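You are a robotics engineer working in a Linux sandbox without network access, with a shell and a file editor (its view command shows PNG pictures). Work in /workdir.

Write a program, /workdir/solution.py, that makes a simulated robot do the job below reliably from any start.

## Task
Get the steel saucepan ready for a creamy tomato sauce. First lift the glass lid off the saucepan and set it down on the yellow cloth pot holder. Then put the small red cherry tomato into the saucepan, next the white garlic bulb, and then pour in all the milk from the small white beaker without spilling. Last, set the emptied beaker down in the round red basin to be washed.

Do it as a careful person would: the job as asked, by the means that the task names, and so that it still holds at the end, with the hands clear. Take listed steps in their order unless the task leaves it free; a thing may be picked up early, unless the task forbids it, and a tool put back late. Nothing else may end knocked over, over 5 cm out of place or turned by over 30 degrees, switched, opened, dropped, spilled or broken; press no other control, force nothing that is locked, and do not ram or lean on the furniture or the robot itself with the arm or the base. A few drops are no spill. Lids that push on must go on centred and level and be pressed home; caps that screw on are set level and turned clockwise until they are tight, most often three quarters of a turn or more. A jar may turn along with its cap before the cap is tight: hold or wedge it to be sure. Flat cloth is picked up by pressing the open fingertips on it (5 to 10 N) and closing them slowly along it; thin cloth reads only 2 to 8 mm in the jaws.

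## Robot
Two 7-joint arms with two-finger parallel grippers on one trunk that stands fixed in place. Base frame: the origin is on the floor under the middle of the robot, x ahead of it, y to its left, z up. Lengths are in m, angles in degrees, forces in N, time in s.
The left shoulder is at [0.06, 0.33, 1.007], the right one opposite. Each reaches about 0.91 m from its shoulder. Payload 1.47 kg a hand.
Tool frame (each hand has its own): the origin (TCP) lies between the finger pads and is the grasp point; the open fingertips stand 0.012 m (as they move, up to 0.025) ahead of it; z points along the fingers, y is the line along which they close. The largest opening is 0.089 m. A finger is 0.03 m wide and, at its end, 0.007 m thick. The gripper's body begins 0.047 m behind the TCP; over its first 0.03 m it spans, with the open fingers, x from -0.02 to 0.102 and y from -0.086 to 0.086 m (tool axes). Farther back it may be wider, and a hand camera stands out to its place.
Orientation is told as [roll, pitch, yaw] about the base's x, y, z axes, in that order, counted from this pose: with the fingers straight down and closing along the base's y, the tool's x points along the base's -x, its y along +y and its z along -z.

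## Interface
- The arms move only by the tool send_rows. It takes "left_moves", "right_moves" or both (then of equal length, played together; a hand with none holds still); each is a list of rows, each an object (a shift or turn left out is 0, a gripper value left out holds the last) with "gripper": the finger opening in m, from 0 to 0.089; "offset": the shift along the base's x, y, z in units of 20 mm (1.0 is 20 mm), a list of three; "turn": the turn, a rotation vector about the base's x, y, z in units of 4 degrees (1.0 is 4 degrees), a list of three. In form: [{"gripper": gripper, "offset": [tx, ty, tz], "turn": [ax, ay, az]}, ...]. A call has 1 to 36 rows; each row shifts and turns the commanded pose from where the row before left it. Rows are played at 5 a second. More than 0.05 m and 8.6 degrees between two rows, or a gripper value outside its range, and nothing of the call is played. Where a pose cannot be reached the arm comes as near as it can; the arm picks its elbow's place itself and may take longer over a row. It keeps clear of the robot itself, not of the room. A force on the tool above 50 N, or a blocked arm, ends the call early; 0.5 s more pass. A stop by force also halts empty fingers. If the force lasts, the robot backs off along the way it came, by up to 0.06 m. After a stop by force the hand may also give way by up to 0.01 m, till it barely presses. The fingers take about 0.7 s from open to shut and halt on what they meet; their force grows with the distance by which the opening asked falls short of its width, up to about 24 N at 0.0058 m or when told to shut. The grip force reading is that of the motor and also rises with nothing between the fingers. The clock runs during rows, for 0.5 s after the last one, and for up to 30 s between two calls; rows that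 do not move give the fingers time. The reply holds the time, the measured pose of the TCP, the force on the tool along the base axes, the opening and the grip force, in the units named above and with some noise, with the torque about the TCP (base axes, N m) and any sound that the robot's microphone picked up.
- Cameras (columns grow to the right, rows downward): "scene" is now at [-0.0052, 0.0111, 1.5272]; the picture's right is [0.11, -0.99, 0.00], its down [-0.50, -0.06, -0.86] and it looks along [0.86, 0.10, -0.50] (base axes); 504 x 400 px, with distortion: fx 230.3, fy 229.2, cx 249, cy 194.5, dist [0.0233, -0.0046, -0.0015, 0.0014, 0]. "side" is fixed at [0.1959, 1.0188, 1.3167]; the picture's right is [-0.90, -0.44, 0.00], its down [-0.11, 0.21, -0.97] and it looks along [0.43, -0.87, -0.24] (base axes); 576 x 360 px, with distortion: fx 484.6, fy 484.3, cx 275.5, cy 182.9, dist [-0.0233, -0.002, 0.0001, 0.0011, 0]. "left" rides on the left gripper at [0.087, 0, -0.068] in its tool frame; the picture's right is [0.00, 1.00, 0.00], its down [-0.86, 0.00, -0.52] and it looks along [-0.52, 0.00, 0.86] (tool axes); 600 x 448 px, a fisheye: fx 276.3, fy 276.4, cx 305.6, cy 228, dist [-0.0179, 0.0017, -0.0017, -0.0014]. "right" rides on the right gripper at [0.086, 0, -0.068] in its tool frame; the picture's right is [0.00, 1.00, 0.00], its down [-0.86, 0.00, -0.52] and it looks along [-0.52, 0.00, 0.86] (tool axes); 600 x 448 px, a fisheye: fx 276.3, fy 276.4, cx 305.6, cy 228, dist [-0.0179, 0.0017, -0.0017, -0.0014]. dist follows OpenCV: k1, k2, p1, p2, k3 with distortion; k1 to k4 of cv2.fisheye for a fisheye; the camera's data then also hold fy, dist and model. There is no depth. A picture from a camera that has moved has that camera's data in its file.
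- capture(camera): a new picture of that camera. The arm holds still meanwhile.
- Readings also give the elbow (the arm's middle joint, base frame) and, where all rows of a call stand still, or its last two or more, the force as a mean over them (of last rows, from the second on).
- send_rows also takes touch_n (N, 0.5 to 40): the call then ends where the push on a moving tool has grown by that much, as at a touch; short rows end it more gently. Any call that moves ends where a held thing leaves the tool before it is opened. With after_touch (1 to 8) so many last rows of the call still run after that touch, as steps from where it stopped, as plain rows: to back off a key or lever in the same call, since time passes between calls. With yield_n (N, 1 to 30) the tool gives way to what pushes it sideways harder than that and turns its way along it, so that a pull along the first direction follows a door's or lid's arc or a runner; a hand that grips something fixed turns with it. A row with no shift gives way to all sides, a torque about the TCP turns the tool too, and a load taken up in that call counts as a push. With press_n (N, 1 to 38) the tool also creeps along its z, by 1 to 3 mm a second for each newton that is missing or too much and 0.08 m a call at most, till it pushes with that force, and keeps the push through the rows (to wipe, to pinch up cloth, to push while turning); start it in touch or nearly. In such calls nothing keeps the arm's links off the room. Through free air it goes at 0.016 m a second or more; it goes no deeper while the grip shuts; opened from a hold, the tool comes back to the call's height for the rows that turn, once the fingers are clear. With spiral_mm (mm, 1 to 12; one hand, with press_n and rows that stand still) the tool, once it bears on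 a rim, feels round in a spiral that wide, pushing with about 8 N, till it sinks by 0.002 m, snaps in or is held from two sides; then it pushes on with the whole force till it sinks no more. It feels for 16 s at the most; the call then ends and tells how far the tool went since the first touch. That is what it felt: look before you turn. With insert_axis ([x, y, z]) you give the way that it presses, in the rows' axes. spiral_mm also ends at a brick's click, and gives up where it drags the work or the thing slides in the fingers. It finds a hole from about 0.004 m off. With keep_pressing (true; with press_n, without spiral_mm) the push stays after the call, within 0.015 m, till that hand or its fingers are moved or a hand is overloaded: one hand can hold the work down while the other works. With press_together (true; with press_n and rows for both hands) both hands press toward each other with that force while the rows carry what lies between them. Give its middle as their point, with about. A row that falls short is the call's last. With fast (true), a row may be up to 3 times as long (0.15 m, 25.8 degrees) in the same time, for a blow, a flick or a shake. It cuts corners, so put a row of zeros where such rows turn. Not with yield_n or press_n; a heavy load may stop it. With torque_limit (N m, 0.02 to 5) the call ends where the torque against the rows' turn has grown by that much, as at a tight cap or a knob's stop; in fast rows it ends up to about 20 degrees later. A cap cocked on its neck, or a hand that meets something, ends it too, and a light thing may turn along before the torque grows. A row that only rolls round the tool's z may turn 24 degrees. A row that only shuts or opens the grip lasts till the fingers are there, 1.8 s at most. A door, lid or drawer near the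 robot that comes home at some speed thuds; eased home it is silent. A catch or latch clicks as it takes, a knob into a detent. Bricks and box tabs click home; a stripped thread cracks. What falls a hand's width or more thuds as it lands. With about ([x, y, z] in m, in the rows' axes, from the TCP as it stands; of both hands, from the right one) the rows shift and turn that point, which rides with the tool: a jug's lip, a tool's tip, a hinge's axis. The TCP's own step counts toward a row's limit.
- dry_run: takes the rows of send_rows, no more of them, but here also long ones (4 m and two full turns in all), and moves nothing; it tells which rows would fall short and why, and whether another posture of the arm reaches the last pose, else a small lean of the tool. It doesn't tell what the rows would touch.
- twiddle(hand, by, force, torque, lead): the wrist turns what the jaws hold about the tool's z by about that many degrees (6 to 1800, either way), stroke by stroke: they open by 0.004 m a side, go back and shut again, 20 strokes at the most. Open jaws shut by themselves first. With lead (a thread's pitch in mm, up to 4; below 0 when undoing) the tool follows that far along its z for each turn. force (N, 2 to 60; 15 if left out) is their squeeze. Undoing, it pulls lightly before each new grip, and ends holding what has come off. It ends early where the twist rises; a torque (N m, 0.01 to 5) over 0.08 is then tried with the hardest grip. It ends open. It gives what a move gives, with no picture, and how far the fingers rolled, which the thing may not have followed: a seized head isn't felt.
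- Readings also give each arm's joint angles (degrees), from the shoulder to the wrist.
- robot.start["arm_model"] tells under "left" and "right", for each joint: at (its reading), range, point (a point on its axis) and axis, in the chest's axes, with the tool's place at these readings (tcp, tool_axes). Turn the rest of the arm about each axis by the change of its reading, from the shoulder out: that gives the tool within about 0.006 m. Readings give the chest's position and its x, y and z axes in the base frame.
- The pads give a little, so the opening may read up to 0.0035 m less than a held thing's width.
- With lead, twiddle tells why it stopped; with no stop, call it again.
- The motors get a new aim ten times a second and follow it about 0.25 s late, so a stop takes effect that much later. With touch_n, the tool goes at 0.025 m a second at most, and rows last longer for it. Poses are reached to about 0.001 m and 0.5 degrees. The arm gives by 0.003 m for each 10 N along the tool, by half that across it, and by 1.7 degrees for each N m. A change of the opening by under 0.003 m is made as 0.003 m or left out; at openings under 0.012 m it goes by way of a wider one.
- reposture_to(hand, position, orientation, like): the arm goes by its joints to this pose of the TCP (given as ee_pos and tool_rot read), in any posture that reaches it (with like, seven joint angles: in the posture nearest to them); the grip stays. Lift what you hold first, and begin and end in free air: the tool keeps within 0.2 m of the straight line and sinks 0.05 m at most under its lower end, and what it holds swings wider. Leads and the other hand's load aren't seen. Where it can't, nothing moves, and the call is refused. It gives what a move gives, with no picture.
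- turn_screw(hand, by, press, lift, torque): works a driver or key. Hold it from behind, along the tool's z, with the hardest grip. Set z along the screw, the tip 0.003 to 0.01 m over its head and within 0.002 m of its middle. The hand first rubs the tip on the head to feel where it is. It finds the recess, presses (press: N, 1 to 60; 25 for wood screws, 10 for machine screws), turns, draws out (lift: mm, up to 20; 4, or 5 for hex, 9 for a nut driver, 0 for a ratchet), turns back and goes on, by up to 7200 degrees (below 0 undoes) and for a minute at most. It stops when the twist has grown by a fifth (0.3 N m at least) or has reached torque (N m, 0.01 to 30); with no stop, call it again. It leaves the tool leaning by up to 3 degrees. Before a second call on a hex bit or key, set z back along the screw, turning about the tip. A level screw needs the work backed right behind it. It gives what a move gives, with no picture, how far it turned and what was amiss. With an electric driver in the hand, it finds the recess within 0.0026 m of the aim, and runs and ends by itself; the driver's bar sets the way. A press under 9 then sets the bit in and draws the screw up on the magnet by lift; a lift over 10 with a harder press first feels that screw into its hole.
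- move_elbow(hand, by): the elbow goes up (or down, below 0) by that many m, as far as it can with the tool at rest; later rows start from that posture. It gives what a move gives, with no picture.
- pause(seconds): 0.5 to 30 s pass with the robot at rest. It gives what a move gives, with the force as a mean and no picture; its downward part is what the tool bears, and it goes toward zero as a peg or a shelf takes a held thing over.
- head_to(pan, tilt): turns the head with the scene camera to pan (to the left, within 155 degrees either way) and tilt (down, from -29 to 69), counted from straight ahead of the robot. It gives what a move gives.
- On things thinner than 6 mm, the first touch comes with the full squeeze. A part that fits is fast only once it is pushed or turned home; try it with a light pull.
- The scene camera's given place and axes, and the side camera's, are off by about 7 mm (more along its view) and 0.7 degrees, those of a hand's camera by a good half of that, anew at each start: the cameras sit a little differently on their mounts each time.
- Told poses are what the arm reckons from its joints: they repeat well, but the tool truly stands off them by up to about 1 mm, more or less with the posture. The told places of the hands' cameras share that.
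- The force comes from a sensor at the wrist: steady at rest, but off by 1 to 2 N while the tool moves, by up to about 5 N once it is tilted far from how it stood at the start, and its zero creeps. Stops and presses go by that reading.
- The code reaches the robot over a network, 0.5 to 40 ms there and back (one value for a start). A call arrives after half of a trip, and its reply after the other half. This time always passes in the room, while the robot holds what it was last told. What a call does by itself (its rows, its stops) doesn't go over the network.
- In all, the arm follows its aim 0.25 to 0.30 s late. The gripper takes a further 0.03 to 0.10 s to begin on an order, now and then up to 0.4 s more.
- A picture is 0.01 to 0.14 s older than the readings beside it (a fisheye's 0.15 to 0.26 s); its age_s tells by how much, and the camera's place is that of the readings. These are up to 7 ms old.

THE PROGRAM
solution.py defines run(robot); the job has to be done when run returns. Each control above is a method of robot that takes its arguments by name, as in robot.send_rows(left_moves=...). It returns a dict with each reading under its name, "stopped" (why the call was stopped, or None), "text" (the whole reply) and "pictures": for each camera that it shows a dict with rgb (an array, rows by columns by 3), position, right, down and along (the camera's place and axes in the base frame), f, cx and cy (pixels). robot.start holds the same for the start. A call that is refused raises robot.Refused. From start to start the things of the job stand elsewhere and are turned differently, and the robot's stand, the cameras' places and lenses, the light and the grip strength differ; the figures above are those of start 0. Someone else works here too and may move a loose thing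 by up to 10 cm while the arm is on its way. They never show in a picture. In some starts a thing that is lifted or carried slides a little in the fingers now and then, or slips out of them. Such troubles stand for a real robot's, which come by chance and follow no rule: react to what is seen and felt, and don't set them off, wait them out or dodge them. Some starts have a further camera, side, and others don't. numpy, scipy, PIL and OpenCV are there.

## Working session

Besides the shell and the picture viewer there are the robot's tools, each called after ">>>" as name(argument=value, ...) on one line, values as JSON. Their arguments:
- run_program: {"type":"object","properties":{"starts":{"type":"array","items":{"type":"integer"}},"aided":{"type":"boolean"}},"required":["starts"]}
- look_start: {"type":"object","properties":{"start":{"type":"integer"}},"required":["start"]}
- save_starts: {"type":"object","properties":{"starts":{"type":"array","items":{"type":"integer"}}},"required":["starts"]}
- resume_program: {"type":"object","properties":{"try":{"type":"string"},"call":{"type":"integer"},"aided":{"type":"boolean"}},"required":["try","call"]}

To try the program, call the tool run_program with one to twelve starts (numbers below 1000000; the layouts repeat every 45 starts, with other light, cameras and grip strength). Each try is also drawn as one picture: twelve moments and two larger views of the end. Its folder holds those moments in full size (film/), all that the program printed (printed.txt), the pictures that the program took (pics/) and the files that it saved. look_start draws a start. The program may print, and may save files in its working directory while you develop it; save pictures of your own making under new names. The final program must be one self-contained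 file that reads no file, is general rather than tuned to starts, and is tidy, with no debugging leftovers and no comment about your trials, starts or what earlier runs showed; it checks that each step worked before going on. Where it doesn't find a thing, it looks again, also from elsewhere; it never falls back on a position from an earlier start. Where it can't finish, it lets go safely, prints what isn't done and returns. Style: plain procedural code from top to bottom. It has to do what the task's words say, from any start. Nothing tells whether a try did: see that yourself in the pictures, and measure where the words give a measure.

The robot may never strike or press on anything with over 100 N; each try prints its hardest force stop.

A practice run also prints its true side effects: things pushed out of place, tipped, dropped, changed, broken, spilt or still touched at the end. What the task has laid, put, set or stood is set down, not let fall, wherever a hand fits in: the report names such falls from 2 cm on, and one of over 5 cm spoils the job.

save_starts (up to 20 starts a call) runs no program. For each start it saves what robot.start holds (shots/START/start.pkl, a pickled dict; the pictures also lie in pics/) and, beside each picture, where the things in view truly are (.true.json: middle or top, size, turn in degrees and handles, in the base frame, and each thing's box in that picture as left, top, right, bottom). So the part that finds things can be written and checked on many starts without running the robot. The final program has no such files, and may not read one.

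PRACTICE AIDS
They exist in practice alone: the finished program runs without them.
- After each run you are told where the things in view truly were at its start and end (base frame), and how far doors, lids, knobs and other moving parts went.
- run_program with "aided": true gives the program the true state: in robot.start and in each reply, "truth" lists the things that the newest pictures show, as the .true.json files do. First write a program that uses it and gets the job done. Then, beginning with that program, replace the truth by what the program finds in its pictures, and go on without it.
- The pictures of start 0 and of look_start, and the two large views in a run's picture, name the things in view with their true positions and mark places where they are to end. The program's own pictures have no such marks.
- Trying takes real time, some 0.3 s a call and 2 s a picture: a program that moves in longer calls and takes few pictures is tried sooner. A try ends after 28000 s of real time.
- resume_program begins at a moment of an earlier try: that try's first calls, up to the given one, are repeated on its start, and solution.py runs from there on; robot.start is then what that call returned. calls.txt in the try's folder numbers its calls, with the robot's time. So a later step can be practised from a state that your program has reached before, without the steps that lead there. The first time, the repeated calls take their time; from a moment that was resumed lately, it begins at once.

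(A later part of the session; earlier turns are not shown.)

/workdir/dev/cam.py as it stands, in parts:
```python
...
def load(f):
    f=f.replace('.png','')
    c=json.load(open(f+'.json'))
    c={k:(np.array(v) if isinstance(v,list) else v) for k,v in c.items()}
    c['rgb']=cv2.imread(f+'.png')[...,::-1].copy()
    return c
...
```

>>> run_program(starts=[0], aided=true)

```text
start 0: the program ran to its end; ended at 276 s after 148 calls; force stops 0; side effects: cherry tomato broken; picture: runs/008_start0/film.png
truly, at the start (base frame, m): saucepan lid middle [0.68, 0.27, 1.015], turned 0.0 degrees; yellow pot holder middle [0.719, -0.255, 0.905], its own corners [[0.797, -0.332, 0.903], [0.797, -0.331, 0.909], [0.612, -0.259, 0.909], [0.611, -0.263, 0.903]], 58% lying open; cherry tomato middle [0.555, -0.307, 0.914], turned 55.0 degrees; saucepan middle [0.68, 0.353, 0.949], turned 90.0 degrees; garlic bulb middle [0.549, -0.197, 0.926], turned -58.0 degrees; milk jug middle [0.554, 0.098, 0.943], turned -171.0 degrees; enamel basin middle [0.834, 0.006, 0.936], turned 91.0 degrees; microwave start button middle [0.72, -0.141, 1.489], slid to -0.0 (shut 0.0, open 0.002); microwave stop button middle [0.72, -0.097, 1.489], slid to -0.0 (shut 0.0, open 0.002)
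truly, at the end (base frame, m): saucepan lid middle [0.722, -0.255, 0.939], turned -38.0 degrees; yellow pot holder middle [0.718, -0.255, 0.905], its own corners [[0.797, -0.332, 0.903], [0.796, -0.33, 0.909], [0.612, -0.259, 0.909], [0.61, -0.263, 0.903]], 58% lying open; saucepan middle [0.68, 0.353, 0.949], turned 90.0 degrees; garlic bulb middle [0.692, 0.285, 0.931], turned -34.0 degrees; milk jug middle [0.828, 0.006, 0.947], turned -159.0 degrees; enamel basin middle [0.828, 0.007, 0.936], turned 91.0 degrees; cooker back left knob middle [0.45, -0.686, 0.833], turned to 0.0 degrees (shut 0.0, open 160.0); cooker front left knob middle [0.45, -0.57, 0.833], turned to 0.0 degrees (shut 0.0, open 160.0)
truly, parts that move: microwave start button slides from 0 (shut) to 2 (open) mm: -0 at the start, -0 to -0 on the way, -0 at the end; microwave stop button slides from 0 (shut) to 2 (open) mm: -0 at the start, -0 to -0 on the way, -0 at the end; cooker front left knob turns from 0 (shut) to 160 (open) degrees: 0 at the start, 0 to 0 on the way, 0 at the end; cooker back left knob turns from 0 (shut) to 160 (open) degrees: 0 at the start, 0 to 0 on the way, 0 at the end; cooker back right knob turns from 0 (shut) to 160 (open) degrees: 0 at the start, 0 to 0 on the way, 0 at the end; cooker gas cock turns from 0 (shut) to 90 (open) degrees: 90 at the start, 90 to 90 on the way, 90 at the end; microwave time dial turns from 0 (shut) to 330 (open) degrees: -0 at the start, -0 to -0 on the way, -0 at the end; right grocery cupboard door turns from 0 (shut) to 100 (open) degrees: 0 at the start, 0 to 0 on the way, 0 at the end
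weights 0.7 1.5 -0.1
```

```bash
cd /workdir; ls runs/008_start0; grep -v repost runs/008_start0/log.txt | sed -n '6,200p' | grep -v capture | sed 's/ q \[[^]]*\]//; s/send_r//; s/{}//' | tr -d ',' | cut -c1-230
```

```text
calls.txt
film
film.png
log.txt
pics
printed.txt
solution.py
truths.json
13  r 5 {'touch_n': 8} t 21.1 [0.674 0.2642 1.0441] [-0.2 49.9 -136.2] w 0.0747 0.2 F [0.0 -0.5 0.7] [0.0 0.06 0.05]  
14 pause r 0  t 22.7 [0.674 0.2641 1.0439] [-0.2 49.9 -136.2] w 0.0747 0.1 F [0.1 -0.1 0.6] [-0.03 0.06 0.03]  
15  r 5  t 24.6 [0.6741 0.2644 1.0456] [-0.2 49.9 -136.2] w 0.0455 0.1 F [-0.1 -0.7 2.9] [0.02 -0.02 0.05]  
16  r 4  t 26.2 [0.6738 0.2644 1.0468] [-0.1 50.1 -136.1] w 0.0405 23.6 F [-0.1 -0.6 4.0] [-0.05 -0.13 0.05]  
17  r 5  t 27.8 [0.6743 0.2645 1.0781] [-0.1 49.8 -136.1] w 0.0405 23.0 F [0.0 -0.4 -2.4] [-0.01 0.07 0.04]  
18 pause r 0  t 29.3 [0.6744 0.2645 1.0784] [-0.1 49.8 -136.1] w 0.0405 23.5 F [0.2 -0.3 -2.6] [-0.01 0.07 0.04]  
19  r 36  t 37.4 [0.7116 -0.2553 1.079] [0.1 49.8 -173.6] w 0.0405 23.4 F [0.4 -0.4 -3.2] [0.04 0.03 0.05]  
21  r 11 {'touch_n': 5} t 42.3 [0.7113 -0.2563 0.9788] [0.2 50.2 -173.5] w 0.0405 23.7 F [0.2 -0.5 -3.0] [0.04 0.05 0.07]  
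22  r 11 {'touch_n': 3} t 44.5 [0.7119 -0.2566 0.9709] [0.1 50.2 -173.5] w 0.0405 23.3 F [1.3 -0.4 0.0] [0.05 0.11 0.07] stopped in row 9 (right hand): the force on the tool changed by as much as was asked; the commanded pose now 
23  r 5  t 46.7 [0.7108 -0.2558 0.9707] [0.1 50.1 -173.5] w 0.0655 0.0 F [0.4 -0.3 0.1] [0.03 0.04 0.05]  
24  r 5  t 48.2 [0.6731 -0.2607 1.0023] [0.1 50.1 -173.6] w 0.0655 0.2 F [0.5 0.1 -0.4] [0.01 0.0 0.0]  
25  r 5  t 49.8 [0.6732 -0.2597 1.0735] [0.2 50.1 -173.5] w 0.0655 0.0 F [0.5 -0.3 -0.1] [0.03 0.03 0.05]  
29  r 3  t 54.6 [0.5201 -0.3088 1.0599] [0.0 0.0 -177.1] w 0.0548 0.0 F [0.3 -0.1 -0.1] [0.02 0.05 0.01]  
31  r 8  t 56.8 [0.555 -0.3066 0.9752] [0.0 -0.1 -177.6] w 0.0548 0.1 F [-0.1 0.1 -0.1] [-0.01 0.0 0.02]  
33  r 5 {'touch_n': 8} t 59.4 [0.5551 -0.3067 0.9269] [0.0 0.0 -177.6] w 0.0548 0.1 F [0.0 -0.1 -0.2] [0.01 0.01 0.02]  
34 pause r 0  t 61.0 [0.555 -0.3067 0.927] [0.0 0.0 -177.6] w 0.0548 0.2 F [-0.2 0.3 -0.3] [-0.04 -0.02 0.01]  
35  r 4  t 62.8 [0.555 -0.3067 0.9269] [0.0 0.0 -177.3] w 0.0367 0.0 F [-0.2 0.2 -0.5] [-0.02 -0.02 0.01]  
36  r 4  t 64.4 [0.555 -0.3067 0.9269] [0.0 0.0 -177.3] w 0.0225 23.9 F [0.0 0.1 -0.5] [-0.01 0.01 0.01]  
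37  r 5  t 65.9 [0.5548 -0.3067 0.9616] [0.0 0.0 -177.3] w 0.022 23.6 F [0.2 -0.1 -0.4] [0.02 0.04 0.01]  
38 pause r 0  t 67.5 [0.5547 -0.3067 0.9615] [0.0 0.0 -177.3] w 0.022 24.0 F [-0.3 0.4 -0.6] [-0.05 -0.04 0.01]  
39  r 8  t 70.8 [0.5554 -0.3075 1.0457] [0.0 0.0 -177.3] w 0.022 23.8 F [0.0 -0.1 -0.6] [0.01 0.0 0.01]  
40  r 24  t 76.1 [0.5995 -0.0077 1.0462] [3.5 6.2 -119.1] w 0.0215 23.5 F [0.2 -0.2 -0.2] [0.03 0.03 0.02]  
42  r 11 {'touch_n': 5} t 81.3 [0.5984 -0.0081 0.9376] [3.5 6.2 -119.2] w 0.0215 24.4 F [-0.2 -0.3 -0.4] [0.04 -0.02 0.02]  
43  r 11 {'touch_n': 3} t 83.8 [0.5983 -0.0079 0.9276] [3.5 6.2 -119.2] w 0.0215 23.9 F [0.3 -0.1 0.6] [0.02 0.03 0.03] stopped in row 10 (right hand): the force on the tool changed by as much as was asked; the commanded pose now 
44  r 5  t 85.5 [0.5982 -0.008 0.9276] [3.5 6.2 -118.9] w 0.0465 0.1 F [-0.1 -0.6 0.1] [0.09 -0.01 0.03]  
45  r 5  t 87.1 [0.5929 -0.0107 0.977] [3.5 6.2 -118.9] w 0.0465 0.1 F [-0.3 -0.1 -0.1] [0.02 -0.05 0.01]  
46  r 5  t 88.7 [0.5926 -0.011 1.0601] [3.5 6.2 -118.9] w 0.0465 0.0 F [0.2 -0.1 -0.3] [0.02 0.01 0.02]  
52  l 5  t 100.7 [0.5723 0.012 1.0601] [0.1 -0.3 148.1] w 0.0548 0.1 F [-0.2 -0.2 0.0] [0.02 -0.04 0.0]  
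54  l 8  t 102.9 [0.6018 -0.0069 0.976] [-0.2 0.0 148.1] w 0.0548 0.1 F [0.1 0.1 0.1] [-0.02 0.0 0.01]  
56  l 5 {'touch_n': 8} t 105.5 [0.6018 -0.0077 0.9259] [0.1 0.3 148.1] w 0.0548 0.1 F [0.0 -0.2 -0.1] [0.03 -0.01 0.0]  
57 pause l 0  t 107.1 [0.6017 -0.0077 0.9261] [0.1 0.4 148.1] w 0.0548 0.0 F [0.0 -0.1 0.0] [0.01 -0.01 0.0]  
58  l 4  t 108.6 [0.6017 -0.0077 0.9261] [0.2 0.4 148.1] w 0.0367 0.0 F [-0.1 -0.1 -0.2] [0.01 -0.03 0.0]  
59  l 4  t 110.2 [0.6018 -0.0077 0.9264] [0.1 0.4 148.1] w 0.0227 23.7 F [0.0 0.2 0.6] [0.03 -0.04 0.0]  
60  l 5  t 111.8 [0.6019 -0.0076 0.9607] [0.2 0.4 148.1] w 0.0225 23.8 F [0.0 0.0 -0.3] [0.0 -0.01 0.0]  
61 pause l 0  t 113.3 [0.6019 -0.0076 0.9606] [0.2 0.4 148.1] w 0.0225 23.7 F [-0.2 0.0 -0.4] [0.0 -0.03 0.0]  
62  l 8  t 117.2 [0.6018 -0.0075 1.0455] [0.2 0.3 148.1] w 0.0225 24.0 F [-0.1 0.0 -0.4] [0.0 -0.04 0.0]  
63  l 24  t 122.6 [0.7046 0.2683 1.0457] [-0.1 20.9 174.8] w 0.0225 24.1 F [-1.8 0.1 -0.6] [-0.02 -0.29 0.01]  
65  l 11 {'touch_n': 5} t 127.6 [0.7057 0.2675 0.94] [-0.1 20.9 174.2] w 0.0225 24.0 F [-1.6 0.3 -0.3] [-0.04 -0.24 0.0]  
66  l 11 {'touch_n': 3} t 129.7 [0.706 0.2673 0.9334] [-0.1 20.9 174.2] w 0.0225 23.7 F [-1.9 0.3 0.3] [-0.06 -0.27 -0.01] stopped in row 8 (left hand): the force on the tool changed by as much as was asked; the commanded pose now
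67  l 3  t 131.1 [0.706 0.2673 0.9334] [-0.1 20.9 174.2] w 0.0315 0.0 F [-1.9 0.3 -0.4] [-0.05 -0.29 0.0]  
68  l 7  t 133.1 [0.7055 0.2677 1.0608] [-0.1 20.9 174.2] w 0.0315 0.0 F [-1.7 0.3 -0.3] [-0.05 -0.27 -0.01]  
71  l 7  t 139.3 [0.5148 -0.1608 1.0596] [0.1 14.2 132.8] w 0.0815 0.2 F [-0.9 0.1 -0.6] [-0.03 -0.15 0.02]  
73  l 8  t 141.6 [0.5393 -0.1857 0.9815] [-0.2 13.8 132.7] w 0.0815 0.1 F [-1.1 0.3 -0.6] [-0.05 -0.18 0.02]  
75  l 5 {'touch_n': 8} t 144.2 [0.5471 -0.1946 0.9336] [0.1 14.1 132.8] w 0.0815 0.0 F [-0.5 0.3 -0.6] [-0.06 -0.1 0.0]  
76 pause l 0  t 145.7 [0.5471 -0.1945 0.9339] [0.1 14.1 132.8] w 0.0815 0.0 F [-0.7 0.0 -0.5] [0.0 -0.13 0.01]  
77  l 4  t 147.5 [0.5471 -0.1946 0.9338] [0.1 14.1 132.8] w 0.0607 0.1 F [-0.7 0.1 -0.6] [-0.02 -0.13 0.01]  
78  l 4  t 149.1 [0.5471 -0.1945 0.934] [0.1 14.1 132.8] w 0.0575 23.6 F [-0.8 0.0 -0.5] [-0.02 -0.12 0.01]  
79  l 5  t 150.6 [0.5474 -0.1951 0.968] [0.1 14.1 132.8] w 0.0575 23.4 F [-1.0 0.3 -1.1] [-0.06 -0.17 0.02]  
80 pause l 0  t 152.1 [0.5474 -0.1951 0.9681] [0.1 14.1 132.8] w 0.0575 23.3 F [-0.8 0.1 -1.0] [-0.03 -0.13 0.02]  
81  l 8  t 156.0 [0.547 -0.1946 1.053] [0.1 14.1 132.8] w 0.0575 23.7 F [-0.8 0.0 -1.0] [-0.02 -0.14 0.03]  
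82  l 36  t 163.8 [0.6654 0.2715 1.0536] [-0.2 -0.1 174.8] w 0.0575 23.8 F [-0.1 -0.1 -0.6] [0.02 -0.02 0.0]  
84  l 11 {'touch_n': 5} t 168.8 [0.6655 0.2717 0.948] [0.3 -0.1 174.2] w 0.0575 23.9 F [0.0 -0.3 -0.6] [0.04 -0.02 0.01]  
85  l 11 {'touch_n': 3} t 170.8 [0.6655 0.2714 0.9413] [0.3 0.0 174.2] w 0.0575 23.8 F [0.1 0.0 0.3] [0.0 -0.04 0.01] stopped in row 7 (left hand): the force on the tool changed by as much as was asked; the commanded pose now lies
86  l 3  t 172.2 [0.6655 0.2714 0.9413] [0.3 0.0 174.2] w 0.0665 0.0 F [-0.1 0.0 0.0] [0.01 -0.03 0.01]  
87  l 7  t 174.2 [0.6654 0.2718 1.0596] [0.4 0.0 174.2] w 0.0665 0.1 F [-0.2 -0.1 -0.2] [0.02 -0.05 0.01]  
91  l 4  t 192.3 [0.4791 0.1328 1.06] [0.2 58.0 155.0] w 0.0887 0.0 F [-2.6 0.9 -0.6] [-0.11 -0.27 0.02]  
93  l 8  t 194.5 [0.5112 0.118 0.9819] [0.2 58.0 155.0] w 0.0887 0.1 F [-2.7 0.7 -0.6] [-0.09 -0.29 0.05]  
95  l 5 {'touch_n': 8} t 197.2 [0.5499 0.1005 0.955] [0.2 58.0 155.0] w 0.0887 0.1 F [-2.7 1.0 -0.6] [-0.11 -0.29 0.03]  
96 pause l 0  t 198.7 [0.5499 0.1005 0.9549] [0.2 58.0 155.0] w 0.0887 0.1 F [-2.7 1.1 -0.7] [-0.12 -0.3 0.02]  
97  l 4  t 200.5 [0.5499 0.1005 0.955] [0.2 58.0 155.0] w 0.074 0.1 F [-2.8 1.0 -0.5] [-0.1 -0.28 0.03]  
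98  l 4  t 202.0 [0.5498 0.1004 0.9552] [-0.1 57.9 154.7] w 0.0727 24.0 F [-2.8 1.1 -0.7] [-0.15 -0.31 0.03]  
99  l 5  t 203.6 [0.5496 0.1005 0.9901] [-0.2 57.8 154.7] w 0.0727 23.7 F [-2.9 1.2 -2.4] [-0.12 -0.3 0.01]  
100 pause l 0  t 205.1 [0.5496 0.1004 0.9899] [-0.2 57.8 154.7] w 0.0727 24.0 F [-2.7 1.0 -2.4] [-0.1 -0.29 0.02]  
101  l 8  t 207.6 [0.5499 0.1001 1.0718] [-0.2 57.9 154.6] w 0.0727 23.6 F [-2.8 1.0 -2.4] [-0.11 -0.3 0.01]  
102  l 21  t 212.3 [0.6693 0.3221 1.0716] [-0.3 57.9 -170.9] w 0.0727 23.8 F [-3.0 0.7 -1.3] [-0.07 -0.19 -0.16]  
104 pause l 0  t 213.9 [0.6692 0.3223 1.072] [-0.2 57.9 -170.8] w 0.0727 23.6 F [-3.2 0.8 -1.5] [-0.07 -0.23 -0.18]  
105  l 10  t 216.5 [0.6709 0.3257 1.068] [-30.7 52.3 152.4] w 0.0727 23.7 F [-2.9 1.0 -1.5] [-0.1 -0.2 -0.2]  
108  l 10  t 219.2 [0.6774 0.3291 1.075] [-46.3 40.1 131.1] w 0.0727 23.6 F [-3.3 1.0 -1.4] [-0.09 -0.21 -0.22]  
111  l 10  t 221.8 [0.6831 0.329 1.0765] [-54.2 25.1 116.6] w 0.0727 24.1 F [-3.2 0.9 -1.4] [-0.11 -0.21 -0.2]  
114  l 10  t 224.5 [0.6887 0.3243 1.0682] [-57.2 9.5 105.6] w 0.0727 23.9 F [-3.3 0.9 -0.6] [-0.1 -0.2 -0.2]  
117  l 10  t 227.2 [0.6941 0.3166 1.0574] [-57.7 -7.0 95.1] w 0.0727 22.8 F [-3.0 0.7 0.0] [-0.07 -0.19 -0.17]  
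120  l 10  t 229.9 [0.6972 0.305 1.0502] [-54.9 -22.9 83.8] w 0.0727 22.0 F [-3.3 0.6 0.2] [-0.07 -0.21 -0.17]  
123  l 10  t 232.6 [0.6998 0.2965 1.0556] [-47.9 -38.1 70.0] w 0.0727 22.6 F [-3.1 0.8 0.2] [-0.08 -0.19 -0.18]  
126  l 10  t 235.3 [0.6992 0.2837 1.067] [-33.4 -50.7 50.1] w 0.0727 22.0 F [-2.9 0.7 0.2] [-0.07 -0.19 -0.18]  
129  l 15  t 239.0 [0.6991 0.2836 1.067] [-33.4 -50.8 50.1] w 0.0727 22.4 F [-2.9 0.8 -0.1] [-0.07 -0.22 -0.19]  
132  l 36  t 246.9 [0.6718 0.3262 1.0685] [-30.0 52.1 153.1] w 0.0727 22.6 F [-3.0 0.6 0.0] [-0.05 -0.22 -0.15]  
133  l 5  t 248.5 [0.67 0.3217 1.0713] [0.5 58.0 -170.4] w 0.0727 23.1 F [-3.1 0.9 0.2] [-0.08 -0.2 -0.2]  
134 pause l 0  t 250.0 [0.67 0.322 1.0712] [0.4 58.0 -170.5] w 0.0727 22.9 F [-3.2 1.0 0.1] [-0.08 -0.22 -0.21]  
136  l 28  t 256.5 [0.8293 0.0068 1.075] [0.0 58.2 167.5] w 0.0727 21.9 F [-3.1 1.2 -0.5] [-0.09 -0.27 -0.08]  
138  l 11 {'touch_n': 5} t 261.5 [0.8296 0.0065 0.9717] [0.0 58.2 167.5] w 0.0727 22.1 F [-2.9 1.0 -0.5] [-0.07 -0.27 -0.06]  
139  l 11 {'touch_n': 3} t 264.1 [0.8293 0.0067 0.9614] [-0.1 57.9 167.4] w 0.0727 22.6 F [-2.5 0.8 1.0] [-0.03 -0.16 -0.05] stopped in row 11 (left hand): the force on the tool changed by as much as was asked; the commanded pose 
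140  l 4  t 266.3 [0.8292 0.0069 0.9619] [0.2 57.8 167.2] w 0.0885 0.1 F [-2.5 0.8 0.9] [-0.01 -0.14 -0.04]  
141  l 5  t 267.8 [0.7884 0.0164 0.9873] [0.2 58.1 167.3] w 0.0885 0.0 F [-2.7 0.8 -0.1] [-0.06 -0.26 -0.04]  
142  l 5  t 269.7 [0.7883 0.0162 1.0606] [0.5 57.6 167.5] w 0.0885 0.1 F [-2.9 0.9 -0.5] [-0.07 -0.3 -0.05]  
```

View /workdir/runs/008_start0/film.png

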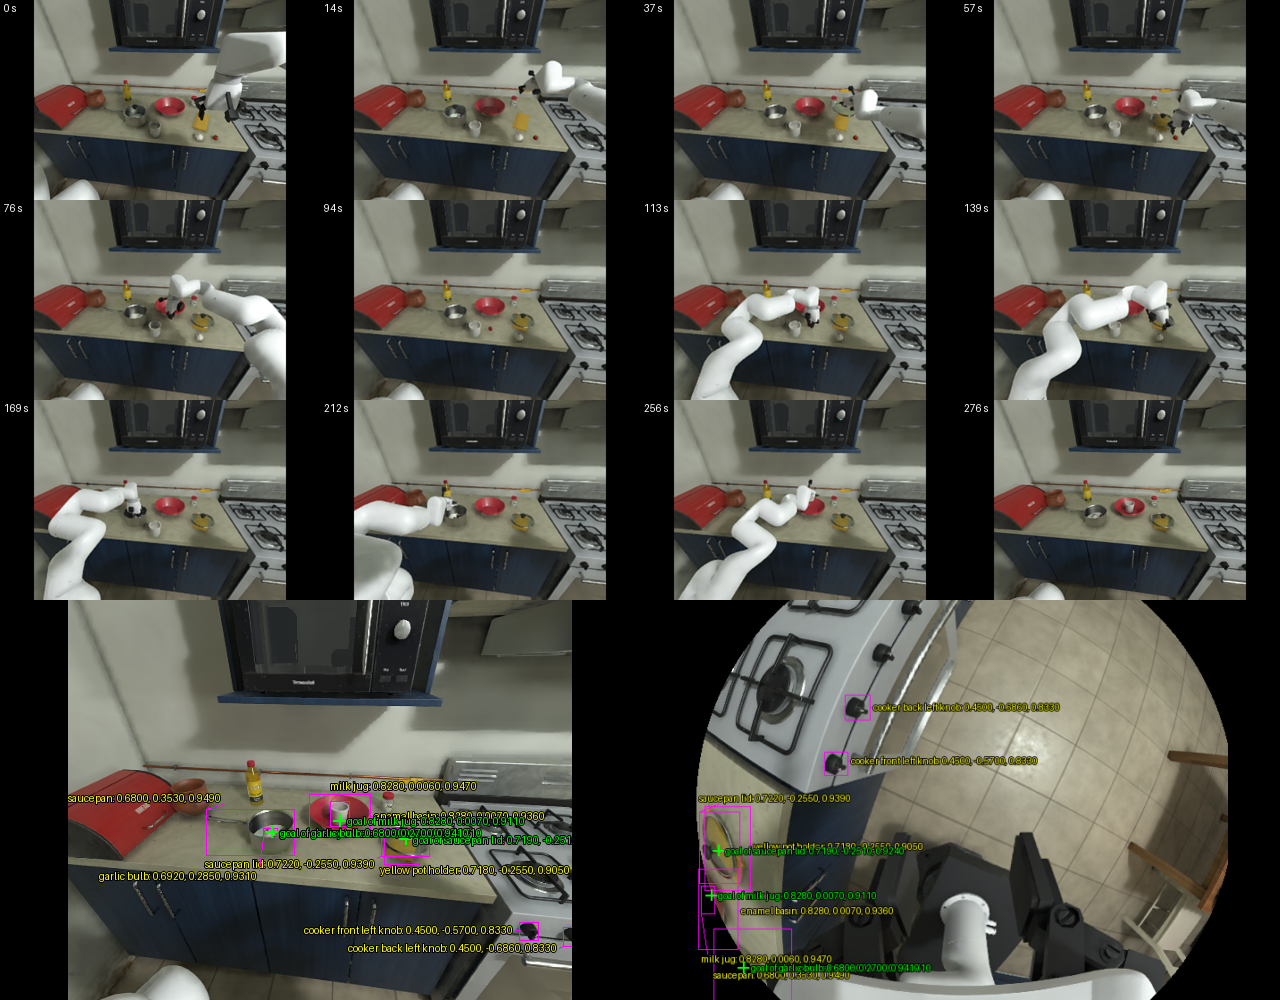

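```bash
cd /workdir; cat > dev/tl.py <<'E'
import json,sys
T=json.load(open(sys.argv[1]+'/truths.json')); last={}
for k,v in T.items():
    o=[]
    for t in v['truth']:
        if t['name'].split()[0] in('cooker','microwave','bread','right'): continue
        s=(t['centre'],t.get('tilt'),{a:b for a,b in t.items() if a not in('name','centre','size','yaw','tilt','foot_top_z','handles','corners','own_corners','top_z','lies_open','box')} or '')
        if last.get(t['name'])!=s and t['name'] in last: o.append('%s %s %s %s'%(t['name'].split()[-1],*s))
        last[t['name']]=s
    if o: print(k,v['camera'],'; '.join(o))
E
python3 dev/tl.py runs/008_start0; ls runs/008_start0/pics/*.png | xargs -n1 basename | tr '\n' ' '
```

```text
20 right lid [0.721, -0.254, 1.048] 0 
26 right lid [0.722, -0.255, 0.939] 1 ; holder [0.718, -0.255, 0.905] None 
41 right tomato [0.6, -0.007, 1.034] 9 
47 right tomato [0.602, -0.007, 0.914] 1 
64 left tomato [0.709, 0.267, 1.033] 20 
69 left tomato [0.715, 0.265, 0.919] 1 
83 left bulb [0.666, 0.27, 1.045] 14 
88 left bulb [0.66, 0.271, 0.931] 0 
103 left jug [0.674, 0.322, 1.059] 0 
106 side jug [0.676, 0.329, 1.056] 18 
109 side jug [0.683, 0.335, 1.064] 35 
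110 left jug [0.683, 0.335, 1.064] 34 
112 side tomato [0.713, 0.264, 0.919] 15 ; bulb [0.66, 0.27, 0.933] 2 ; jug [0.689, 0.337, 1.067] 50 
115 side tomato [0.735, 0.255, 0.928] 105 ; bulb [0.649, 0.307, 0.924] 135 ; jug [0.696, 0.333, 1.061] 65 
116 left tomato [0.734, 0.257, 0.922] 116 ; bulb [0.648, 0.306, 0.923] 135 
118 side tomato [0.736, 0.287, 0.924] 94 ; bulb [0.648, 0.307, 0.925] 131 ; jug [0.703, 0.325, 1.052] 80 
119 left tomato [0.734, 0.288, 0.92] 65 
121 side tomato [0.737, 0.236, 0.921] 156 ; bulb [0.703, 0.269, 0.934] 3 ; jug [0.707, 0.313, 1.047] 93 
122 left tomato [0.736, 0.235, 0.923] 156 ; bulb [0.702, 0.267, 0.934] 3 ; jug [0.708, 0.314, 1.047] 93 
124 side tomato [0.731, 0.24, 0.917] 103 ; bulb [0.693, 0.284, 0.935] 9 ; jug [0.711, 0.303, 1.054] 104 
125 left tomato [0.732, 0.237, 0.919] 113 ; bulb [0.693, 0.281, 0.934] 4 
127 side tomato [0.716, 0.237, 0.917] 90 ; bulb [0.692, 0.285, 0.931] 0 ; jug [0.712, 0.289, 1.067] 112 
135 left jug [0.675, 0.322, 1.058] 0 
137 left jug [0.834, 0.005, 1.062] 0 
143 left jug [0.828, 0.006, 0.947] 0 ; basin [0.828, 0.007, 0.936] 0 
000_left.png 000_right.png 000_scene.png 000_side.png 006_scene.png 012_right.png 014_right.png 025_right.png 033_right.png 037_right.png 040_right.png 052_right.png 060_right.png 068_left.png 070_left.png 082_left.png 088_left.png 092_left.png 094_left.png 105_left.png 111_left.png 116_left.png 118_left.png 129_left.png 132_side.png 133_left.png 135_side.png 136_left.png 138_side.png 139_left.png 142_side.png 143_left.png 145_side.png 146_left.png 148_side.png 149_left.png 151_side.png 152_left.png 154_side.png 155_left.png 158_side.png 159_left.png 163_left.png 166_left.png 172_left.png 178_scene.png 
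```

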